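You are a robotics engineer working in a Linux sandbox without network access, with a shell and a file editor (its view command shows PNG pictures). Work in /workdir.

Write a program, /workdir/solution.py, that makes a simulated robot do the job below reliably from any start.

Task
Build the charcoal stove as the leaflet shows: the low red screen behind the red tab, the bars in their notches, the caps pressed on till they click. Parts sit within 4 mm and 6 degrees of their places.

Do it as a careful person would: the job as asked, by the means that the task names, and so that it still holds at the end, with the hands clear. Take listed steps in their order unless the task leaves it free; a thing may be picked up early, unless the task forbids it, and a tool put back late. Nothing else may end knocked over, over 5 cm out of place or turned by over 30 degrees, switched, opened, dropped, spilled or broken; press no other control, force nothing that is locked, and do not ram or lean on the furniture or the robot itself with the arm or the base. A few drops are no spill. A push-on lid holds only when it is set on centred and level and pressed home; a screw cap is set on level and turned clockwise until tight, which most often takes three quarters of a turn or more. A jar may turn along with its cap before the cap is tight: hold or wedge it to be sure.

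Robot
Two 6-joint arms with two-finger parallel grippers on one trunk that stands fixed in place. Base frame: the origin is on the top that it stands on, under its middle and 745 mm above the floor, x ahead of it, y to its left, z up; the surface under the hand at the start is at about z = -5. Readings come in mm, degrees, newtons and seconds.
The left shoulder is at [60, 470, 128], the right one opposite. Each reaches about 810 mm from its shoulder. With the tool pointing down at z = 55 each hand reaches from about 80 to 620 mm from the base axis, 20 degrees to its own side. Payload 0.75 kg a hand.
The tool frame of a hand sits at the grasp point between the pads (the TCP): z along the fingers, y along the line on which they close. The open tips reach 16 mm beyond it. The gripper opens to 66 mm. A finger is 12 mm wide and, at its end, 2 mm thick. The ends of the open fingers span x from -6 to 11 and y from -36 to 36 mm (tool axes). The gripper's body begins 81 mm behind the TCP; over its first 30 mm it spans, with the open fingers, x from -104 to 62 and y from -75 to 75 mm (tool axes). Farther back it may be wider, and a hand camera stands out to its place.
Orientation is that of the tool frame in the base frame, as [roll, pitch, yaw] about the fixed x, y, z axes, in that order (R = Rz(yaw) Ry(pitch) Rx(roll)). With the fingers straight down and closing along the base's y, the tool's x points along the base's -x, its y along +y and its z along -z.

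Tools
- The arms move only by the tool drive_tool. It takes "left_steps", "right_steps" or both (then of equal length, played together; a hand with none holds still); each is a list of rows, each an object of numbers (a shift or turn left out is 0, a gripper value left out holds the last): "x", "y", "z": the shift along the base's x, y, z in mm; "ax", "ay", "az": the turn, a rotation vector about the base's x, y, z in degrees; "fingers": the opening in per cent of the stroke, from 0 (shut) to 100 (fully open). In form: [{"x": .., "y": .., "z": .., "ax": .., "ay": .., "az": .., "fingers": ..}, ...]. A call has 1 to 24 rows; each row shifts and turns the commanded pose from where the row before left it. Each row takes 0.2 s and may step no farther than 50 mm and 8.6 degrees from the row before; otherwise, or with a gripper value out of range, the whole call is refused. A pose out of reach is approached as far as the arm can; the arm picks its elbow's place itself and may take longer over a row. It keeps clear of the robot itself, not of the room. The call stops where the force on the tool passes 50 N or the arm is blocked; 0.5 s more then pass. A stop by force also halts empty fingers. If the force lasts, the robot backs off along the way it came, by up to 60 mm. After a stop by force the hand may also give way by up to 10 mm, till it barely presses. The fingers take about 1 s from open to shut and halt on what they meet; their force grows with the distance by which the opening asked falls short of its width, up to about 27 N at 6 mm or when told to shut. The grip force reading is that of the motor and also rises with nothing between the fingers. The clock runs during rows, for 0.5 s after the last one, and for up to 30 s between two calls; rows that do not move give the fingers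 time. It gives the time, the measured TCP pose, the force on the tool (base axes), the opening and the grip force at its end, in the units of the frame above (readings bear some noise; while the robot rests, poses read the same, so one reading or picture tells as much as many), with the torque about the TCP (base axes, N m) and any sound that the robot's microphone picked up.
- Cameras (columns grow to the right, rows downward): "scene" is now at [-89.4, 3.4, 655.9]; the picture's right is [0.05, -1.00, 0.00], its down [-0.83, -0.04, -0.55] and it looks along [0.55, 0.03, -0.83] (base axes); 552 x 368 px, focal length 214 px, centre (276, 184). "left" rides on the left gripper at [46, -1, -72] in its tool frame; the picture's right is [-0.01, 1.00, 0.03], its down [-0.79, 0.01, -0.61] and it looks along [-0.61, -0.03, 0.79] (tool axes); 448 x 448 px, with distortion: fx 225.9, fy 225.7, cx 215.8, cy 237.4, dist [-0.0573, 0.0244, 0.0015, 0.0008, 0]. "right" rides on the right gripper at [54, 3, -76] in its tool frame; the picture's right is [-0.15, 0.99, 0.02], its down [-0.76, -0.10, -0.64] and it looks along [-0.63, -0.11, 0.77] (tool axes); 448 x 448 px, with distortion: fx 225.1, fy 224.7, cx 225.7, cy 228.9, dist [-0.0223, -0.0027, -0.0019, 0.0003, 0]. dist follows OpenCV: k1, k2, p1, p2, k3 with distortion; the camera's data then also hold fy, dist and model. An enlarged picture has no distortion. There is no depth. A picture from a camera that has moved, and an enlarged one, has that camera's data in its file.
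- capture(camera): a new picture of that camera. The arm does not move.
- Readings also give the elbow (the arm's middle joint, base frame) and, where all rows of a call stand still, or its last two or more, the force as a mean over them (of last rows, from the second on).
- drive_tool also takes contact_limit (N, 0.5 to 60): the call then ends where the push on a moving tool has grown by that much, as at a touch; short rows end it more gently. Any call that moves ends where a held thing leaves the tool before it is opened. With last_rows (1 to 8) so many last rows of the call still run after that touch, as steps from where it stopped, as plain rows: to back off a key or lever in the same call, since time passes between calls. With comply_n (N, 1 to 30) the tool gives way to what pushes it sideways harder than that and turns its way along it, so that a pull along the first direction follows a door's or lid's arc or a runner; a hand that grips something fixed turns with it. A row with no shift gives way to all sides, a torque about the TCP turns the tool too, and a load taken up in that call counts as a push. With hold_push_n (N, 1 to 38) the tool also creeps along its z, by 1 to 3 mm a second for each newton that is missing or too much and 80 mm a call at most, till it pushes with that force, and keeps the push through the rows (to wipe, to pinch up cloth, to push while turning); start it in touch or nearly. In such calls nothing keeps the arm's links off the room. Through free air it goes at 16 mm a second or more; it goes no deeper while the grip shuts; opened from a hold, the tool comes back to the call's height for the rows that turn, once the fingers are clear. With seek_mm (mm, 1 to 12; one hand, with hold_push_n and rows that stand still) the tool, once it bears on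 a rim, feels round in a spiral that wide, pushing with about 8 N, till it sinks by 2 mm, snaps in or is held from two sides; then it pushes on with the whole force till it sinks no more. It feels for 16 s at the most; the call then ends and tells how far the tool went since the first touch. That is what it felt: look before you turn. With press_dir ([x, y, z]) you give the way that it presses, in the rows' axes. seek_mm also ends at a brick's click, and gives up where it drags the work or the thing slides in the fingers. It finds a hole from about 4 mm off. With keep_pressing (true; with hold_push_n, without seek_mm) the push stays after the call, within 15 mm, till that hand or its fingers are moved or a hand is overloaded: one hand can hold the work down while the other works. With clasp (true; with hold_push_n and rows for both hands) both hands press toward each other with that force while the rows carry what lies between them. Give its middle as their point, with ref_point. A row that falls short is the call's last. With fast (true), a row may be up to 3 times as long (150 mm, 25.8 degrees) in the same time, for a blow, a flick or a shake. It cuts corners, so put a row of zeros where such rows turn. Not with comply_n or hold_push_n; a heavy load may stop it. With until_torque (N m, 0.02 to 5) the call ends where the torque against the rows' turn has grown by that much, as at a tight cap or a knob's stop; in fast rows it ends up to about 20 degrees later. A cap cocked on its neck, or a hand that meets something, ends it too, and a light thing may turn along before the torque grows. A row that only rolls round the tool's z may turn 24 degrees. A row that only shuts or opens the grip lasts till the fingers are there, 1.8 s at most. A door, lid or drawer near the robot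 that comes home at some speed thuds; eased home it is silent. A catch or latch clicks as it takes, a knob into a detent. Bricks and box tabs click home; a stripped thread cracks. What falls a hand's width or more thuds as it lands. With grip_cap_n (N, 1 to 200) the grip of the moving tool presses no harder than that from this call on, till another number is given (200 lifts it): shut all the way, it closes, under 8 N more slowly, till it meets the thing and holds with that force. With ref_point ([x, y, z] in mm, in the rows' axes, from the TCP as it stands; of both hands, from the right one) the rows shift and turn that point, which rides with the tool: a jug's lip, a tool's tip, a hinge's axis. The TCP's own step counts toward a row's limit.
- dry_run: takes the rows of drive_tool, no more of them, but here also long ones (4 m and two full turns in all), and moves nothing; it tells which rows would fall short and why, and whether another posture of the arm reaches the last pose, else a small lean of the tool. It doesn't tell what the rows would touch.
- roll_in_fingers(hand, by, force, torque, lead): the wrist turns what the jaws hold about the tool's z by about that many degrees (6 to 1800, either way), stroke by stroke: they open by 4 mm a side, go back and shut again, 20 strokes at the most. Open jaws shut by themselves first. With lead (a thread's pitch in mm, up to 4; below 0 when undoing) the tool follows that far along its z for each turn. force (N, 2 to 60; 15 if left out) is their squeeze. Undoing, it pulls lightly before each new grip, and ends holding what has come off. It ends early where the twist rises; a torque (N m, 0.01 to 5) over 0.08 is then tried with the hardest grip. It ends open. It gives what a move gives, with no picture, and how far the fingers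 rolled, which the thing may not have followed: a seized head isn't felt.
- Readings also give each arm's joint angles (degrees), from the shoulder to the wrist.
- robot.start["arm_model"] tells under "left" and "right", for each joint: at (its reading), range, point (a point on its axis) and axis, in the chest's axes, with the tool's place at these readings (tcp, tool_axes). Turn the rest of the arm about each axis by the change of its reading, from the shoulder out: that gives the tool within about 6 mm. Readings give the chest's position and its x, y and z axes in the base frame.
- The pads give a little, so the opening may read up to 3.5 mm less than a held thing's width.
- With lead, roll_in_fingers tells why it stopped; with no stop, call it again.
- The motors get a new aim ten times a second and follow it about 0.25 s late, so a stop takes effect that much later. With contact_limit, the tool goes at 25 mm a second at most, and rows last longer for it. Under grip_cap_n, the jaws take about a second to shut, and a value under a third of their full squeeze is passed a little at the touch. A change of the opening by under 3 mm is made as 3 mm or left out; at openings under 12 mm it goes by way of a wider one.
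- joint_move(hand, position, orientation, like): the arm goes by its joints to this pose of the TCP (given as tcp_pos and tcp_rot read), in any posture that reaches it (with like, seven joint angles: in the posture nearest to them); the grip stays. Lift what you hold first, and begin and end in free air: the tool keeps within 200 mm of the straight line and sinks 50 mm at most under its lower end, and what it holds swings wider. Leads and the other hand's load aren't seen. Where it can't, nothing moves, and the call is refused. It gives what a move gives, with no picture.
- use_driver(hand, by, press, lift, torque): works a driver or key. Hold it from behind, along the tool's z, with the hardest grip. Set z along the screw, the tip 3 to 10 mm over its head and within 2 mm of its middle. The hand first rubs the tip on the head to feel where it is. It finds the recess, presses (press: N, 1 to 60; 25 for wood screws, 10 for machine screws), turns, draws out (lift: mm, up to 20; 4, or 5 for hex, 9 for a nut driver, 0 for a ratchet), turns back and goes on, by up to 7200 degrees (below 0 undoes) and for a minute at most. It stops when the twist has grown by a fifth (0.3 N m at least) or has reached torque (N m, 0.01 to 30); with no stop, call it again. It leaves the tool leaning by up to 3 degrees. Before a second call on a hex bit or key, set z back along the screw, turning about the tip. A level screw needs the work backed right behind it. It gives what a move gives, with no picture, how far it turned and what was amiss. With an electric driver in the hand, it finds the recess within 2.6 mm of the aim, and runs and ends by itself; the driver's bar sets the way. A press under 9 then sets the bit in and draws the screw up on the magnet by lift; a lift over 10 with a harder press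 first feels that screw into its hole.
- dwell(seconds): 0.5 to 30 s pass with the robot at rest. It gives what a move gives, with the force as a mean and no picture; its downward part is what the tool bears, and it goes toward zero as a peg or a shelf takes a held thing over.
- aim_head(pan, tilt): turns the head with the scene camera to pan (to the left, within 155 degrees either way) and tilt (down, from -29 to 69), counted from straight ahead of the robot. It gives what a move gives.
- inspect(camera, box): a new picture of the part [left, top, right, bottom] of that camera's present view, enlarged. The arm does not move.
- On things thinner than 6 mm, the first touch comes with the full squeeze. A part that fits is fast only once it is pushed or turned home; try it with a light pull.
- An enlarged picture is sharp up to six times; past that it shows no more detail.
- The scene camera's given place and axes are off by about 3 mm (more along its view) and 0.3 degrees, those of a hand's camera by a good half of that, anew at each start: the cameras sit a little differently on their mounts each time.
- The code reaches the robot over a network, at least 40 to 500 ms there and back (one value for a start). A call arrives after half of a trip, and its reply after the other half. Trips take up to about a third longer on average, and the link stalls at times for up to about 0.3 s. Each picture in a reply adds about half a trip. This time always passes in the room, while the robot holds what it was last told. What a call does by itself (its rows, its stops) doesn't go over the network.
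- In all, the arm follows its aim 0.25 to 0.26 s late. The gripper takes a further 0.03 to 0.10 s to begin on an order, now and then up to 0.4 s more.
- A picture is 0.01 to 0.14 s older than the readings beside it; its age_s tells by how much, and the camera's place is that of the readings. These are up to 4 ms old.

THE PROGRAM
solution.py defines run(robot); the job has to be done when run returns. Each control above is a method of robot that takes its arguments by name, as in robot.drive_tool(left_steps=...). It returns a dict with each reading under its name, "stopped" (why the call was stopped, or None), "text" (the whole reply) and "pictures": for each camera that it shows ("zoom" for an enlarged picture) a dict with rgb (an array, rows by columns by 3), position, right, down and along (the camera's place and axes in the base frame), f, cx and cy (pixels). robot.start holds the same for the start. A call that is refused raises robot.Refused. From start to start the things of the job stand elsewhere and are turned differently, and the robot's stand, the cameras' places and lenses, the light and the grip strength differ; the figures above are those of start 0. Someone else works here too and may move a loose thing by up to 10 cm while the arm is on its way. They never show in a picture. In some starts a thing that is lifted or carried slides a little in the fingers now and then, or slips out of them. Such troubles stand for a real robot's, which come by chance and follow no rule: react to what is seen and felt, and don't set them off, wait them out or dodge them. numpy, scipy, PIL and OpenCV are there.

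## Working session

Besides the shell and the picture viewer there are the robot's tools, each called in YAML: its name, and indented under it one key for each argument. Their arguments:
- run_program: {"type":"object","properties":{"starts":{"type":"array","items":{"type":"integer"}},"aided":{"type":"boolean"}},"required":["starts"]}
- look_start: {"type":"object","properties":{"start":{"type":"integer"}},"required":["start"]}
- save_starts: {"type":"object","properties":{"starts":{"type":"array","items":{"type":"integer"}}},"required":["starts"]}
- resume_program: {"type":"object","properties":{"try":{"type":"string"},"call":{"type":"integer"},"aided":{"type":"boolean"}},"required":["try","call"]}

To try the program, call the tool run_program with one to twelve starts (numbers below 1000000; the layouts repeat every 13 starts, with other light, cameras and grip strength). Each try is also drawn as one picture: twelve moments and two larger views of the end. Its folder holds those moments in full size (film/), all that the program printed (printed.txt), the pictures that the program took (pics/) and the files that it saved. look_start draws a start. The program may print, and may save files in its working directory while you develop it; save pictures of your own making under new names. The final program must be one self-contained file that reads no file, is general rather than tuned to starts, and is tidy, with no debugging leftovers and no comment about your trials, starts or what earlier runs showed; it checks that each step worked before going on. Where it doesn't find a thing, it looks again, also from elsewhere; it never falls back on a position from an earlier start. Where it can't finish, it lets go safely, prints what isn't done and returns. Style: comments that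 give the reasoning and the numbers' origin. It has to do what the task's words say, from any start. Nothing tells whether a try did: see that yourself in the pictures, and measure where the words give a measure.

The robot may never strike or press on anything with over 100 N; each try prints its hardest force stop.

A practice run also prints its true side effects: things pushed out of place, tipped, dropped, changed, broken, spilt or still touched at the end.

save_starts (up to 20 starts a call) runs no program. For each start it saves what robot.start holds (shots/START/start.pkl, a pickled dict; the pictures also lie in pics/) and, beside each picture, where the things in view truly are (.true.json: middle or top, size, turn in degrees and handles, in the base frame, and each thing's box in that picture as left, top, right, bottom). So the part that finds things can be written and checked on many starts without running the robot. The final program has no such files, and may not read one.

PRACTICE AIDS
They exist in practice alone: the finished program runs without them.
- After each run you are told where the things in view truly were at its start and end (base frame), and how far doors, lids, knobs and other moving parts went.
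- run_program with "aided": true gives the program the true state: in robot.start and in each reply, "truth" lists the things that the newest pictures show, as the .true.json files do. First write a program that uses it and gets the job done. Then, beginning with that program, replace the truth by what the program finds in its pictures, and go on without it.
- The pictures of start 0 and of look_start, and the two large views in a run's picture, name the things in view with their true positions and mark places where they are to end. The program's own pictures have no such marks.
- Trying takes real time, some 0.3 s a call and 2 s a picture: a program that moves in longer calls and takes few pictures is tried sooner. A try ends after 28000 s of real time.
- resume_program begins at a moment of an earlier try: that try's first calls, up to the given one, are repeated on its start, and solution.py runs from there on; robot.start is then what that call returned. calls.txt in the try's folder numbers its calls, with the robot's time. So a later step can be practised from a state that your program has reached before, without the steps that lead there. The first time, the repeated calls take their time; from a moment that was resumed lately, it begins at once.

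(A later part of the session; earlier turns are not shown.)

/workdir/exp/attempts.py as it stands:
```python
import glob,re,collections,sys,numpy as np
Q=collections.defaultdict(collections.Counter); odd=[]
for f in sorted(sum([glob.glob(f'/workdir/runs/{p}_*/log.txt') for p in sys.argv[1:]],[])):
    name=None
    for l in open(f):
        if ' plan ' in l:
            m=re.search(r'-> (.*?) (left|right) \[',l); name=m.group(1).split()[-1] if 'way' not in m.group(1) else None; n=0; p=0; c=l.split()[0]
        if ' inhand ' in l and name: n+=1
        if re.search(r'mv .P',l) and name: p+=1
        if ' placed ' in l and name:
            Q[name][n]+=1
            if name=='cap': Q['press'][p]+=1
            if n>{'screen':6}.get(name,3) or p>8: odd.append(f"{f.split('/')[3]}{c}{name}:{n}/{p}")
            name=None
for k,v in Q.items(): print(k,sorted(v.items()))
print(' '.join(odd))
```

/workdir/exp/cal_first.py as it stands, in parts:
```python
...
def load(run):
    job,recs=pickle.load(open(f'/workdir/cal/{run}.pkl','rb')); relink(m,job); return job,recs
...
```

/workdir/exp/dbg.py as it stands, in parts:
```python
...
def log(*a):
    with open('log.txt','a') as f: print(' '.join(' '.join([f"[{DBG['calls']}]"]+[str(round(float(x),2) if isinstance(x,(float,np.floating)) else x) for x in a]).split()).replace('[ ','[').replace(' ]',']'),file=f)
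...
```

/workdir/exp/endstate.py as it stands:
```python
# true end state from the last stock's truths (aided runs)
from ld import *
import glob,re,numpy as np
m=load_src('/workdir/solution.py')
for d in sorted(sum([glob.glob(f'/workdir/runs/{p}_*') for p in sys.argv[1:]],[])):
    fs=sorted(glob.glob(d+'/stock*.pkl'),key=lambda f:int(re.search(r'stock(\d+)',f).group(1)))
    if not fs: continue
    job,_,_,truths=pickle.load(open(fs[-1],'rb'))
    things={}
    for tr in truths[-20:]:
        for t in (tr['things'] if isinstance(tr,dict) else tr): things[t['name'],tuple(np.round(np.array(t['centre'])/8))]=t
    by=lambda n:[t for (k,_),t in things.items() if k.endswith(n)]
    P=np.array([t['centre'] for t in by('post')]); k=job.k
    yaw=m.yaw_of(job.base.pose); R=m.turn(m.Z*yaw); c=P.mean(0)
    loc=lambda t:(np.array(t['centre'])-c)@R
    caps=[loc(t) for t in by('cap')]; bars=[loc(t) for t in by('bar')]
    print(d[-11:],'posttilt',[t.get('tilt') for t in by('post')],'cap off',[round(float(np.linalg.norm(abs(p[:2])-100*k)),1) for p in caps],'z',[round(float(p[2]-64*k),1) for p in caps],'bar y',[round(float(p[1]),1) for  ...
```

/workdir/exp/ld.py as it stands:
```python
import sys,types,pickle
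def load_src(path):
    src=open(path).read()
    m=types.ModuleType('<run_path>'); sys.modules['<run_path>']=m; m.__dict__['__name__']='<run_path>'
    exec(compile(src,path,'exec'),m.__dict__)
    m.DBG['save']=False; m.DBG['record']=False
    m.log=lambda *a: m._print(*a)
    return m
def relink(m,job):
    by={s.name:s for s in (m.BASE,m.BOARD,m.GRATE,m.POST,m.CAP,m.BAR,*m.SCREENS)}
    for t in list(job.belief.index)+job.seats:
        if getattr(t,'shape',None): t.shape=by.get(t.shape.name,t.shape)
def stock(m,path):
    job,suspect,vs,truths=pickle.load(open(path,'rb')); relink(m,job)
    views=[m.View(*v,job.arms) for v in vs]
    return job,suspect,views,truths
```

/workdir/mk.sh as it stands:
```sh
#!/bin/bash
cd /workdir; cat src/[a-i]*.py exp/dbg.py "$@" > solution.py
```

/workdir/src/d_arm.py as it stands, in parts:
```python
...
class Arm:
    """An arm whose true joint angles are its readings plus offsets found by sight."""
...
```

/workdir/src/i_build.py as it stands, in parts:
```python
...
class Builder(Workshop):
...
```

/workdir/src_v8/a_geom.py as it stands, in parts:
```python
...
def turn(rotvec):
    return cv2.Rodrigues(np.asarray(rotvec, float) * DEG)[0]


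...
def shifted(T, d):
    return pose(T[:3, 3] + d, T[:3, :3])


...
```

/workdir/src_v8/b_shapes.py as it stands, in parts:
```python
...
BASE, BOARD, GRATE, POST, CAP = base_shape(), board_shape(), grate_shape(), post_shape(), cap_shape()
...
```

```bash
cd /workdir && cat > exp/inject2.py <<'E'

_rng=np.random.default_rng(5); _st=dict(first=False,n=0)
_enter=Builder.enter
def enter(self,arm,place,hold):
    _st['first']=place.entry>4 and (arm.load.shape is CAP or _rng.random()<.35); _st['n']+=1
    if _st['n'] in (3,12):
        log('INJECT shift'); arm.command=shifted(arm.command,np.array([-6,-4,-20]))
    return _enter(self,arm,place,hold)
Builder.enter=enter
_appr=Arm.approach
def approach(self,T,run_up,tolerances=(1.8,1.8)):
    if tolerances is THREADING and _st['first']:
        _st['first']=False; d=turn(Z*_rng.uniform(0,360))@X*(2.2 if self.load.shape is CAP else 3.5); log('INJECT aside',d); T=shifted(T,d)
    return _appr(self,T,run_up,tolerances)
Arm.approach=approach
E
./mk.sh exp/inject2.py
```

```text
(no output)
```

run_program:
  starts: [141,142,143,144,145,147]
  aided: true

```text
start 141: the program ran to its end; ended at 1409 s after 872 calls; force stops 0; side effects: none; picture: runs/035_start141/film.png
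truly, at the start (base frame, mm): coal grate middle [108.0, 200.0, 13.0], turned 1.0 degrees; coal grate middle [280.0, 338.0, 13.0], turned 111.0 degrees; low screen middle [472.0, 376.0, 32.0], turned 101.0 degrees; notched screen middle [510.0, 384.0, 55.0], turned -79.0 degrees; notched screen middle [550.0, 392.0, 55.0], turned -79.0 degrees; tall screen middle [591.0, 400.0, 55.0], turned -79.0 degrees; grooved post middle [448.0, -118.0, 70.0], turned 98.0 degrees; grooved post middle [456.0, -182.0, 70.0], turned 9.0 degrees; grooved post middle [465.0, -245.0, 70.0], turned -175.0 degrees; grooved post middle [474.0, -309.0, 70.0], turned 98.0 degrees; pot bar middle [231.0, -238.0, 19.0], turned 100.0 degrees; pot bar middle [260.0, -227.0, 19.0], turned 99.0 degrees; pot bar middle [318.0, -237.0, 19.0], turned 112.0 degrees; post cap middle [378.0, -119.0, 12.0], turned -128.0 degrees; post cap middle [360.0, -211.0, 12.0], turned 26.0 degrees; post cap middle [376.0, -255.0, 12.0], turned -51.0 degrees
truly, at the end (base frame, mm): coal grate middle [340.0, 130.0, 32.0], turned 91.0 degrees; coal grate middle [340.0, 43.0, 32.0], turned 91.0 degrees; low screen middle [236.0, 85.0, 61.0], turned 91.0 degrees; notched screen middle [339.0, 189.0, 84.0], turned 0.0 degrees; notched screen middle [341.0, -19.0, 84.0], turned 1.0 degrees; tall screen middle [444.0, 87.0, 84.0], turned -89.0 degrees; grooved post middle [237.0, -19.0, 79.0], turned -180.0 degrees; grooved post middle [235.0, 188.0, 79.0], turned -89.0 degrees; grooved post middle [442.0, 190.0, 79.0], turned -89.0 degrees; grooved post middle [444.0, -17.0, 79.0], turned 90.0 degrees; pot bar middle [392.0, 87.0, 129.0], turned 91.0 degrees; pot bar middle [340.0, 86.0, 129.0], turned 91.0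 degrees; pot bar middle [288.0, 86.0, 129.0], turned -89.0 degrees; post cap middle [237.0, -19.0, 144.0], turned 84.0 degrees; post cap middle [442.0, 190.0, 144.0], turned -43.0 degrees; post cap middle [444.0, -17.0, 144.0], turned 49.0 degrees
The stove is built.

start 142: the program ran to its end; ended at 1550 s after 912 calls; force stops 0; side effects: none; picture: runs/035_start142/film.png
truly, at the start (base frame, mm): coal grate middle [258.0, 300.0, 17.0], turned 73.0 degrees; coal grate middle [266.0, 456.0, 17.0], turned -152.0 degrees; low screen middle [431.0, 461.0, 34.0], turned -97.0 degrees; notched screen middle [466.0, 457.0, 55.0], turned -97.0 degrees; notched screen middle [503.0, 452.0, 55.0], turned -97.0 degrees; tall screen middle [540.0, 447.0, 55.0], turned -97.0 degrees; grooved post middle [436.0, -95.0, 69.0], turned -93.0 degrees; grooved post middle [433.0, -153.0, 69.0], turned 87.0 degrees; grooved post middle [429.0, -211.0, 69.0], turned 87.0 degrees; grooved post middle [426.0, -269.0, 69.0], turned 91.0 degrees; pot bar middle [208.0, -170.0, 22.0], turned 87.0 degrees; pot bar middle [256.0, -176.0, 22.0], turned 80.0 degrees; pot bar middle [299.0, -160.0, 22.0], turned -95.0 degrees; post cap middle [363.0, -91.0, 16.0], turned 59.0 degrees; post cap middle [377.0, -132.0, 16.0], turned -105.0 degrees; post cap middle [356.0, -193.0, 16.0], turned -47.0 degrees
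truly, at the end (base frame, mm): coal grate middle [386.0, 54.0, 34.0], turned 83.0 degrees; coal grate middle [395.0, 133.0, 34.0], turned -97.0 degrees; low screen middle [297.0, 106.0, 60.0], turned 83.0 degrees; notched screen middle [401.0, 187.0, 81.0], turned 173.0 degrees; notched screen middle [379.0, 0.0, 81.0], turned -7.0 degrees; tall screen middle [484.0, 82.0, 81.0], turned -97.0 degrees; grooved post middle [472.0, -12.0, 76.0], turned -8.0 degrees; grooved post middle [308.0, 199.0, 76.0], turned 173.0 degrees; grooved post middle [285.0, 12.0, 76.0], turned 83.0 degrees; grooved post middle [495.0, 175.0, 76.0], turned 83.0 degrees; pot bar middle [437.0, 87.0, 122.0], turned 83.0 degrees; pot bar middle [390.0, 93.0, 122.0], turned 83.0 degrees; pot bar middle [344.0, 99.0, 122.0], turned -97.0 degrees; post cap middle [472.0, -12.0, 135.0], turned -35.0 degrees; post cap middle [495.0, 175.0, 135.0], turned 34.0 degrees; post cap middle [308.0, 199.0, 135.0], turned 28.0 degrees
The stove is built.

start 143: the program ran to its end; ended at 1557 s after 845 calls; force stops 0; side effects: none; picture: runs/035_start143/film.png
truly, at the start (base frame, mm): coal grate middle [310.0, 311.0, 15.0], turned 82.0 degrees; coal grate middle [321.0, 451.0, 15.0], turned 56.0 degrees; low screen middle [478.0, 376.0, 34.0], turned 86.0 degrees; notched screen middle [516.0, 374.0, 57.0], turned -94.0 degrees; notched screen middle [600.0, 367.0, 57.0], turned -94.0 degrees; tall screen middle [558.0, 370.0, 57.0], turned -94.0 degrees; grooved post middle [388.0, -165.0, 72.0], turned 81.0 degrees; grooved post middle [377.0, -229.0, 72.0], turned 81.0 degrees; grooved post middle [367.0, -293.0, 72.0], turned 81.0 degrees; grooved post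 middle [357.0, -357.0, 72.0], turned -6.0 degrees; pot bar middle [127.0, -221.0, 20.0], turned 81.0 degrees; pot bar middle [170.0, -224.0, 20.0], turned 76.0 degrees; pot bar middle [225.0, -231.0, 20.0], turned 80.0 degrees; post cap middle [313.0, -172.0, 14.0], turned -133.0 degrees; post cap middle [295.0, -235.0, 14.0], turned -114.0 degrees; post cap middle [297.0, -282.0, 14.0], turned 138.0 degrees
truly, at the end (base frame, mm): coal grate middle [350.0, 40.0, 34.0], turned 88.0 degrees; coal grate middle [353.0, 127.0, 34.0], turned 88.0 degrees; low screen middle [247.0, 88.0, 63.0], turned 88.0 degrees; notched screen middle [347.0, -21.0, 87.0], turned -2.0 degrees; notched screen middle [355.0, 188.0, 87.0], turned 178.0 degrees; tall screen middle [456.0, 79.0, 87.0], turned -92.0 degrees; grooved post middle [243.0, -17.0, 81.0], turned 88.0 degrees; grooved post middle [459.0, 185.0, 81.0], turned -92.0 degrees; grooved post middle [251.0, 192.0, 81.0], turned 89.0 degrees; grooved post middle [452.0, -24.0, 81.0], turned -2.0 degrees; pot bar middle [351.0, 84.0, 132.0], turned -92.0 degrees; pot bar middle [298.0, 85.0, 132.0], turned -92.0 degrees; pot bar middle [403.0, 83.0, 132.0], turned -92.0 degrees; post cap middle [459.0, 185.0, 147.0], turned 146.0 degrees; post cap middle [452.0, -24.0, 147.0], turned 164.0 degrees; post cap middle [251.0, 192.0, 147.0], turned -164.0 degrees
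The stove is built.

start 144: the program ran to its end; ended at 1445 s after 853 calls; force stops 0; side effects: none; picture: runs/035_start144/film.png
truly, at the start (base frame, mm): coal grate middle [151.0, 332.0, 13.0], turned 96.0 degrees; coal grate middle [280.0, 465.0, 13.0], turned -96.0 degrees; low screen middle [433.0, 465.0, 31.0], turned 73.0 degrees; notched screen middle [547.0, 431.0, 54.0], turned -107.0 degrees; notched screen middle [508.0, 442.0, 54.0], turned -107.0 degrees; tall screen middle [469.0, 454.0, 54.0], turned -107.0 degrees; grooved post middle [377.0, -118.0, 69.0], turned 86.0 degrees; grooved post middle [373.0, -181.0, 69.0], turned 85.0 degrees; grooved post middle [369.0, -244.0, 69.0], turned 86.0 degrees; grooved post middle [365.0, -307.0, 69.0], turned 86.0 degrees; pot bar middle [130.0, -197.0, 18.0], turned 86.0 degrees; pot bar middle [176.0, -200.0, 18.0], turned 96.0 degrees; pot bar middle [235.0, -197.0, 18.0], turned 90.0 degrees; post cap middle [268.0, -139.0, 12.0], turned 48.0 degrees; post cap middle [299.0, -194.0, 12.0], turned 38.0 degrees; post cap middle [277.0, -243.0, 12.0], turned 47.0 degrees
truly, at the end (base frame, mm): coal grate middle [352.0, 141.0, 31.0], turned 93.0 degrees; coal grate middle [356.0, 56.0, 31.0], turned -87.0 degrees; low screen middle [254.0, 94.0, 60.0], turned -87.0 degrees; notched screen middle [350.0, 201.0, 83.0], turned -177.0 degrees; notched screen middle [360.0, -3.0, 83.0], turned 3.0 degrees; tall screen middle [457.0, 104.0, 83.0], turned -87.0 degrees; grooved post middle [461.0, 3.0, 77.0], turned -177.0 degrees; grooved post middle [451.0, 206.0, 77.0], turned -177.0 degrees; grooved post middle [248.0, 195.0, 77.0], turned -177.0 degrees;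 grooved post middle [259.0, -8.0, 77.0], turned 3.0 degrees; pot bar middle [405.0, 102.0, 127.0], turned 93.0 degrees; pot bar middle [354.0, 99.0, 127.0], turned 93.0 degrees; pot bar middle [304.0, 97.0, 127.0], turned -87.0 degrees; post cap middle [451.0, 206.0, 141.0], turned 20.0 degrees; post cap middle [461.0, 3.0, 141.0], turned 130.0 degrees; post cap middle [248.0, 195.0, 141.0], turned 100.0 degrees
The stove is built.

start 145: the program ran to its end; ended at 1231 s after 797 calls; force stops 0; side effects: none; picture: runs/035_start145/film.png
truly, at the start (base frame, mm): coal grate middle [275.0, 460.0, 15.0], turned 91.0 degrees; coal grate middle [221.0, 632.0, 15.0], turned -77.0 degrees; low screen middle [427.0, 553.0, 34.0], turned 112.0 degrees; notched screen middle [464.0, 567.0, 58.0], turned -68.0 degrees; notched screen middle [503.0, 583.0, 58.0], turned -68.0 degrees; tall screen middle [542.0, 599.0, 58.0], turned -68.0 degrees; grooved post middle [505.0, 46.0, 73.0], turned 178.0 degrees; grooved post middle [505.0, -19.0, 73.0], turned -84.0 degrees; grooved post middle [505.0, -85.0, 73.0], turned 90.0 degrees; grooved post middle [506.0, -150.0, 73.0], turned 90.0 degrees; pot bar middle [253.0, -37.0, 20.0], turned 90.0 degrees; pot bar middle [296.0, -42.0, 20.0], turned 99.0 degrees; pot bar middle [364.0, -28.0, 20.0], turned 96.0 degrees; post cap middle [435.0, 34.0, 14.0], turned -47.0 degrees; post cap middle [440.0, -31.0, 14.0], turned 167.0 degrees; post cap middle [409.0, -87.0, 14.0], turned 130.0 degrees
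truly, at the end (base frame, mm): coal grate middle [365.0, 291.0, 34.0], turned 91.0 degrees; coal grate middle [366.0, 204.0, 34.0], turned -89.0 degrees; low screen middle [260.0, 245.0, 64.0], turned 91.0 degrees; notched screen middle [364.0, 354.0, 88.0], turned -179.0 degrees; notched screen middle [366.0, 141.0, 88.0], turned 1.0 degrees; tall screen middle [471.0, 249.0, 88.0], turned -89.0 degrees; grooved post middle [472.0, 143.0, 82.0], turned 91.0 degrees; grooved post middle [261.0, 140.0, 82.0], turned 1.0 degrees; grooved post middle [258.0, 352.0, 82.0], turned 91.0 degrees; grooved post middle [469.0, 354.0, 82.0], turned -179.0 degrees; pot bar middle [418.0, 248.0, 134.0], turned 91.0 degrees; pot bar middle [365.0, 247.0, 134.0], turned 91.0 degrees; pot bar middle [312.0, 245.0, 134.0], turned 91.0 degrees; post cap middle [469.0, 354.0, 149.0], turned -76.0 degrees; post cap middle [261.0, 140.0, 149.0], turned 159.0 degrees; post cap middle [258.0, 352.0, 149.0], turned 168.0 degrees
Setback: stopped in row 6 (right hand): the held thing left the tool; the commanded pose is now the measured one
The stove is built.

start 147: the program ran to its end; ended at 1194 s after 795 calls; force stops 0; side effects: none; picture: runs/035_start147/film.png
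truly, at the start (base frame, mm): coal grate middle [360.0, 498.0, 20.0], turned -177.0 degrees; coal grate middle [231.0, 622.0, 20.0], turned 100.0 degrees; low screen middle [474.0, 578.0, 39.0], turned 71.0 degrees; notched screen middle [511.0, 565.0, 63.0], turned -109.0 degrees; notched screen middle [592.0, 538.0, 63.0], turned -109.0 degrees; tall screen middle [552.0, 552.0, 63.0], turned -109.0 degrees; grooved post middle [461.0, 28.0, 78.0], turned 86.0 degrees; grooved post middle [457.0, -38.0, 78.0], turned -179.0 degrees; grooved post middle [453.0, -104.0, 78.0], turned 86.0 degrees; grooved post middle [449.0, -170.0, 78.0], turned 86.0 degrees; pot bar middle [201.0, -55.0, 25.0], turned 86.0 degrees; pot bar middle [251.0, -44.0, 25.0], turned -91.0 degrees; pot bar middle [289.0, -75.0, 25.0], turned 89.0 degrees; post cap middle [387.0, 9.0, 19.0], turned 31.0 degrees; post cap middle [352.0, -43.0, 19.0], turned -141.0 degrees; post cap middle [361.0, -118.0, 19.0], turned 79.0 degrees
truly, at the end (base frame, mm): coal grate middle [368.0, 196.0, 39.0], turned 89.0 degrees; coal grate middle [369.0, 284.0, 39.0], turned 89.0 degrees; low screen middle [261.0, 243.0, 69.0], turned -91.0 degrees; notched screen middle [366.0, 134.0, 93.0], turned -1.0 degrees; notched screen middle [369.0, 347.0, 93.0], turned -1.0 degrees; tall screen middle [475.0, 240.0, 93.0], turned 89.0 degrees; grooved post middle [476.0, 346.0, 87.0], turned 180.0 degrees; grooved post middle [260.0, 136.0, 87.0], turned -91.0 degrees; grooved post middle [262.0, 349.0, 87.0], turned 179.0 degrees; grooved post middle [473.0, 132.0, 87.0], turned 89.0 degrees; pot bar middle [420.0, 241.0, 139.0], turned 89.0 degrees; pot bar middle [367.0, 241.0, 139.0], turned -91.0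 degrees; pot bar middle [314.0, 241.0, 139.0], turned 89.0 degrees; post cap middle [476.0, 346.0, 154.0], turned 60.0 degrees; post cap middle [473.0, 132.0, 154.0], turned -121.0 degrees; post cap middle [262.0, 349.0, 154.0], turned -137.0 degrees
The stove is built.
```

```bash
cd /workdir && python3 exp/attempts.py 035; grep -h -A6 "INJECT shift" runs/035_start142/log.txt | grep -v fit# | cut -c1-130; python3 exp/endstate.py 034 035 2>&1 | tail -20 | cut -c1-200
```

```text
grate [(2, 12)]
post [(2, 21), (4, 3)]
screen [(5, 23), (7, 1)]
bar [(2, 18)]
cap [(2, 17), (4, 7)]
press [(0, 3), (2, 6), (3, 15)]
035_start141[190]post:4/0 035_start141[422]screen:7/0 035_start141[678]cap:4/0 035_start141[791]cap:4/2 035_start142[194]post:4/0 035_start142[664]cap:4/3 035_start143[188]post:4/0 035_start143[763]cap:4/3 035_start144[603]cap:4/3 035_start145[677]cap:4/0 035_start147[716]cap:4/3
[151] INJECT shift
[152] mv rT n=4 [0. -0. 32.] err [8.8 5. 23.9] [0.3 -0.5 -0.] F [1. 1. -7.] w 18.1
[153] mv r n=23 [-286.9 264.5 -45.2] err [5.4 5.6 21.7] [0.2 -0.4 0.1] F [0. 3. 3.] w 18.1
[154] mv r n=3 [-5.4 -5.6 -21.7] err [-1.3 -0.8 -3.6] [-0.3 0.2 -0.1] F [2. 11. 1.] w 18.1
[157] inhand [0.1 -0.1 -1.6 -0.4 -0.1 -0.5] 0.91 misfit [-1.2 -1. 14.8 -1.5 -1.2 14.9] est-true [1.6 -0.1 -1.8] yaw -0.7 tilt 0.8/
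--
[435] INJECT shift
[436] mv lT n=4 [-0. 0. 32.] err [8. 3.5 19.2] [-0. -0.4 -0.2] F [2. -0. -7.] w 1.1
[438] mv l n=22 [-141.7 -359.7 87.3] err [7.6 3.3 19.8] [-0.4 0.2 -0.3] F [8. -12. 2.] w 1.1
[439] mv l n=3 [-7.6 -3.3 -19.8] err [-0.2 1.9 -0.8] [0.1 0.1 -0.2] F [6. -9. 1.] w 1.1
[442] inhand [0.3 -0.1 0.3 -0.2 -0. 0.] 0.95 misfit [-0.1 1.7 111.5 -0.4 1.8 110.9] est-true [2.1 -0.2 -0.6] yaw -0.2 tilt 0.3/0
34_start130 posttilt [0, 0, 0, 0] cap off [0.8, 0.1, 0.1] z [-0.7, -0.7, -0.7] bar y [-1.1, 2.0, 0.1]
34_start131 posttilt [0, 0, 0, 0] cap off [0.5, 0.7, 0.8] z [-0.8, -0.8, -0.8] bar y [-0.8, -1.2, 0.3]
34_start132 posttilt [0, 0, 0, 0] cap off [0.9, 1.5, 1.1] z [-0.6, -0.6, -0.6] bar y [-2.3, -0.2, -0.1]
34_start133 posttilt [0, 0, 0, 0] cap off [0.4, 0.4, 0.4] z [-0.5, -0.5, -0.5] bar y [-0.1, 0.1, -0.5]
34_start134 posttilt [0, 0, 0, 0] cap off [1.0, 0.8, 0.3] z [-1.1, -1.1, -1.1] bar y [-0.6, -2.5, -1.4]
34_start135 posttilt [0, 0, 0, 0] cap off [1.1, 0.9, 0.8] z [-0.8, -0.8, -0.8] bar y [0.3, -0.5, -0.3]
34_start136 posttilt [0, 0, 0, 0] cap off [0.1, 0.5, 0.7] z [-0.6, -0.6, -0.6] bar y [-0.3, -0.6, -0.1]
34_start137 posttilt [0, 0, 0, 0] cap off [0.6, 1.0, 0.2] z [-1.4, -0.4, -1.4] bar y [-0.4, 0.1, -0.3]
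34_start138 posttilt [0, 0, 0, 0] cap off [0.7, 1.0, 0.5] z [-0.2, -0.2, -0.2] bar y [-0.8, 0.3, -0.2]
34_start139 posttilt [0, 0, 0, 0] cap off [0.7, 0.7, 0.7] z [-1.3, -1.3, -1.3] bar y [-0.1, 1.1, 0.5]
34_start140 posttilt [0, 0, 0, 0] cap off [1.2, 1.2, 1.2] z [-1.2, -1.2, -1.2] bar y [1.9, -0.5, 0.1]
34_start141 posttilt [0, 0, 0, 0] cap off [122.2, 88.9, 248.3] z [-133.1, -138.1, -133.1] bar y [1.0, -0.6, -0.4]
35_start141 posttilt [0, 0, 0, 0] cap off [0.5, 0.5, 0.5] z [-1.2, -1.2, -1.2] bar y [0.8, 0.5, 1.1]
35_start142 posttilt [0, 0, 0, 0] cap off [0.9, 0.2, 0.9] z [-1.0, -1.0, -1.0] bar y [-0.6, -0.5, -0.3]
35_start143 posttilt [0, 0, 0, 0] cap off [0.5, 0.3, 0.3] z [-0.7, -0.7, -0.7] bar y [-0.0, -0.9, 0.8]
35_start144 posttilt [0, 0, 0, 0] cap off [0.6, 0.2, 0.3] z [-0.9, -0.9, -0.9] bar y [0.4, 0.0, 0.6]
35_start145 posttilt [0, 0, 0, 0] cap off [0.6, 0.3, 1.0] z [-0.6, -0.6, -0.6] bar y [-0.1, -0.2, -1.4]
35_start147 posttilt [0, 0, 0, 0] cap off [0.4, 0.8, 0.8] z [-1.2, -1.2, -1.2] bar y [1.0, 0.2, -0.5]
```

```bash
cd /workdir && ./mk.sh && rm -rf src_v8 && cp -r src src_v8; rm -rf runs/03[1-5]_*/pics runs/03[1-5]_*/record.pkl; df -h . | tail -1
```

```text
/dev/vda        252G   44G   38G  54% /
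```

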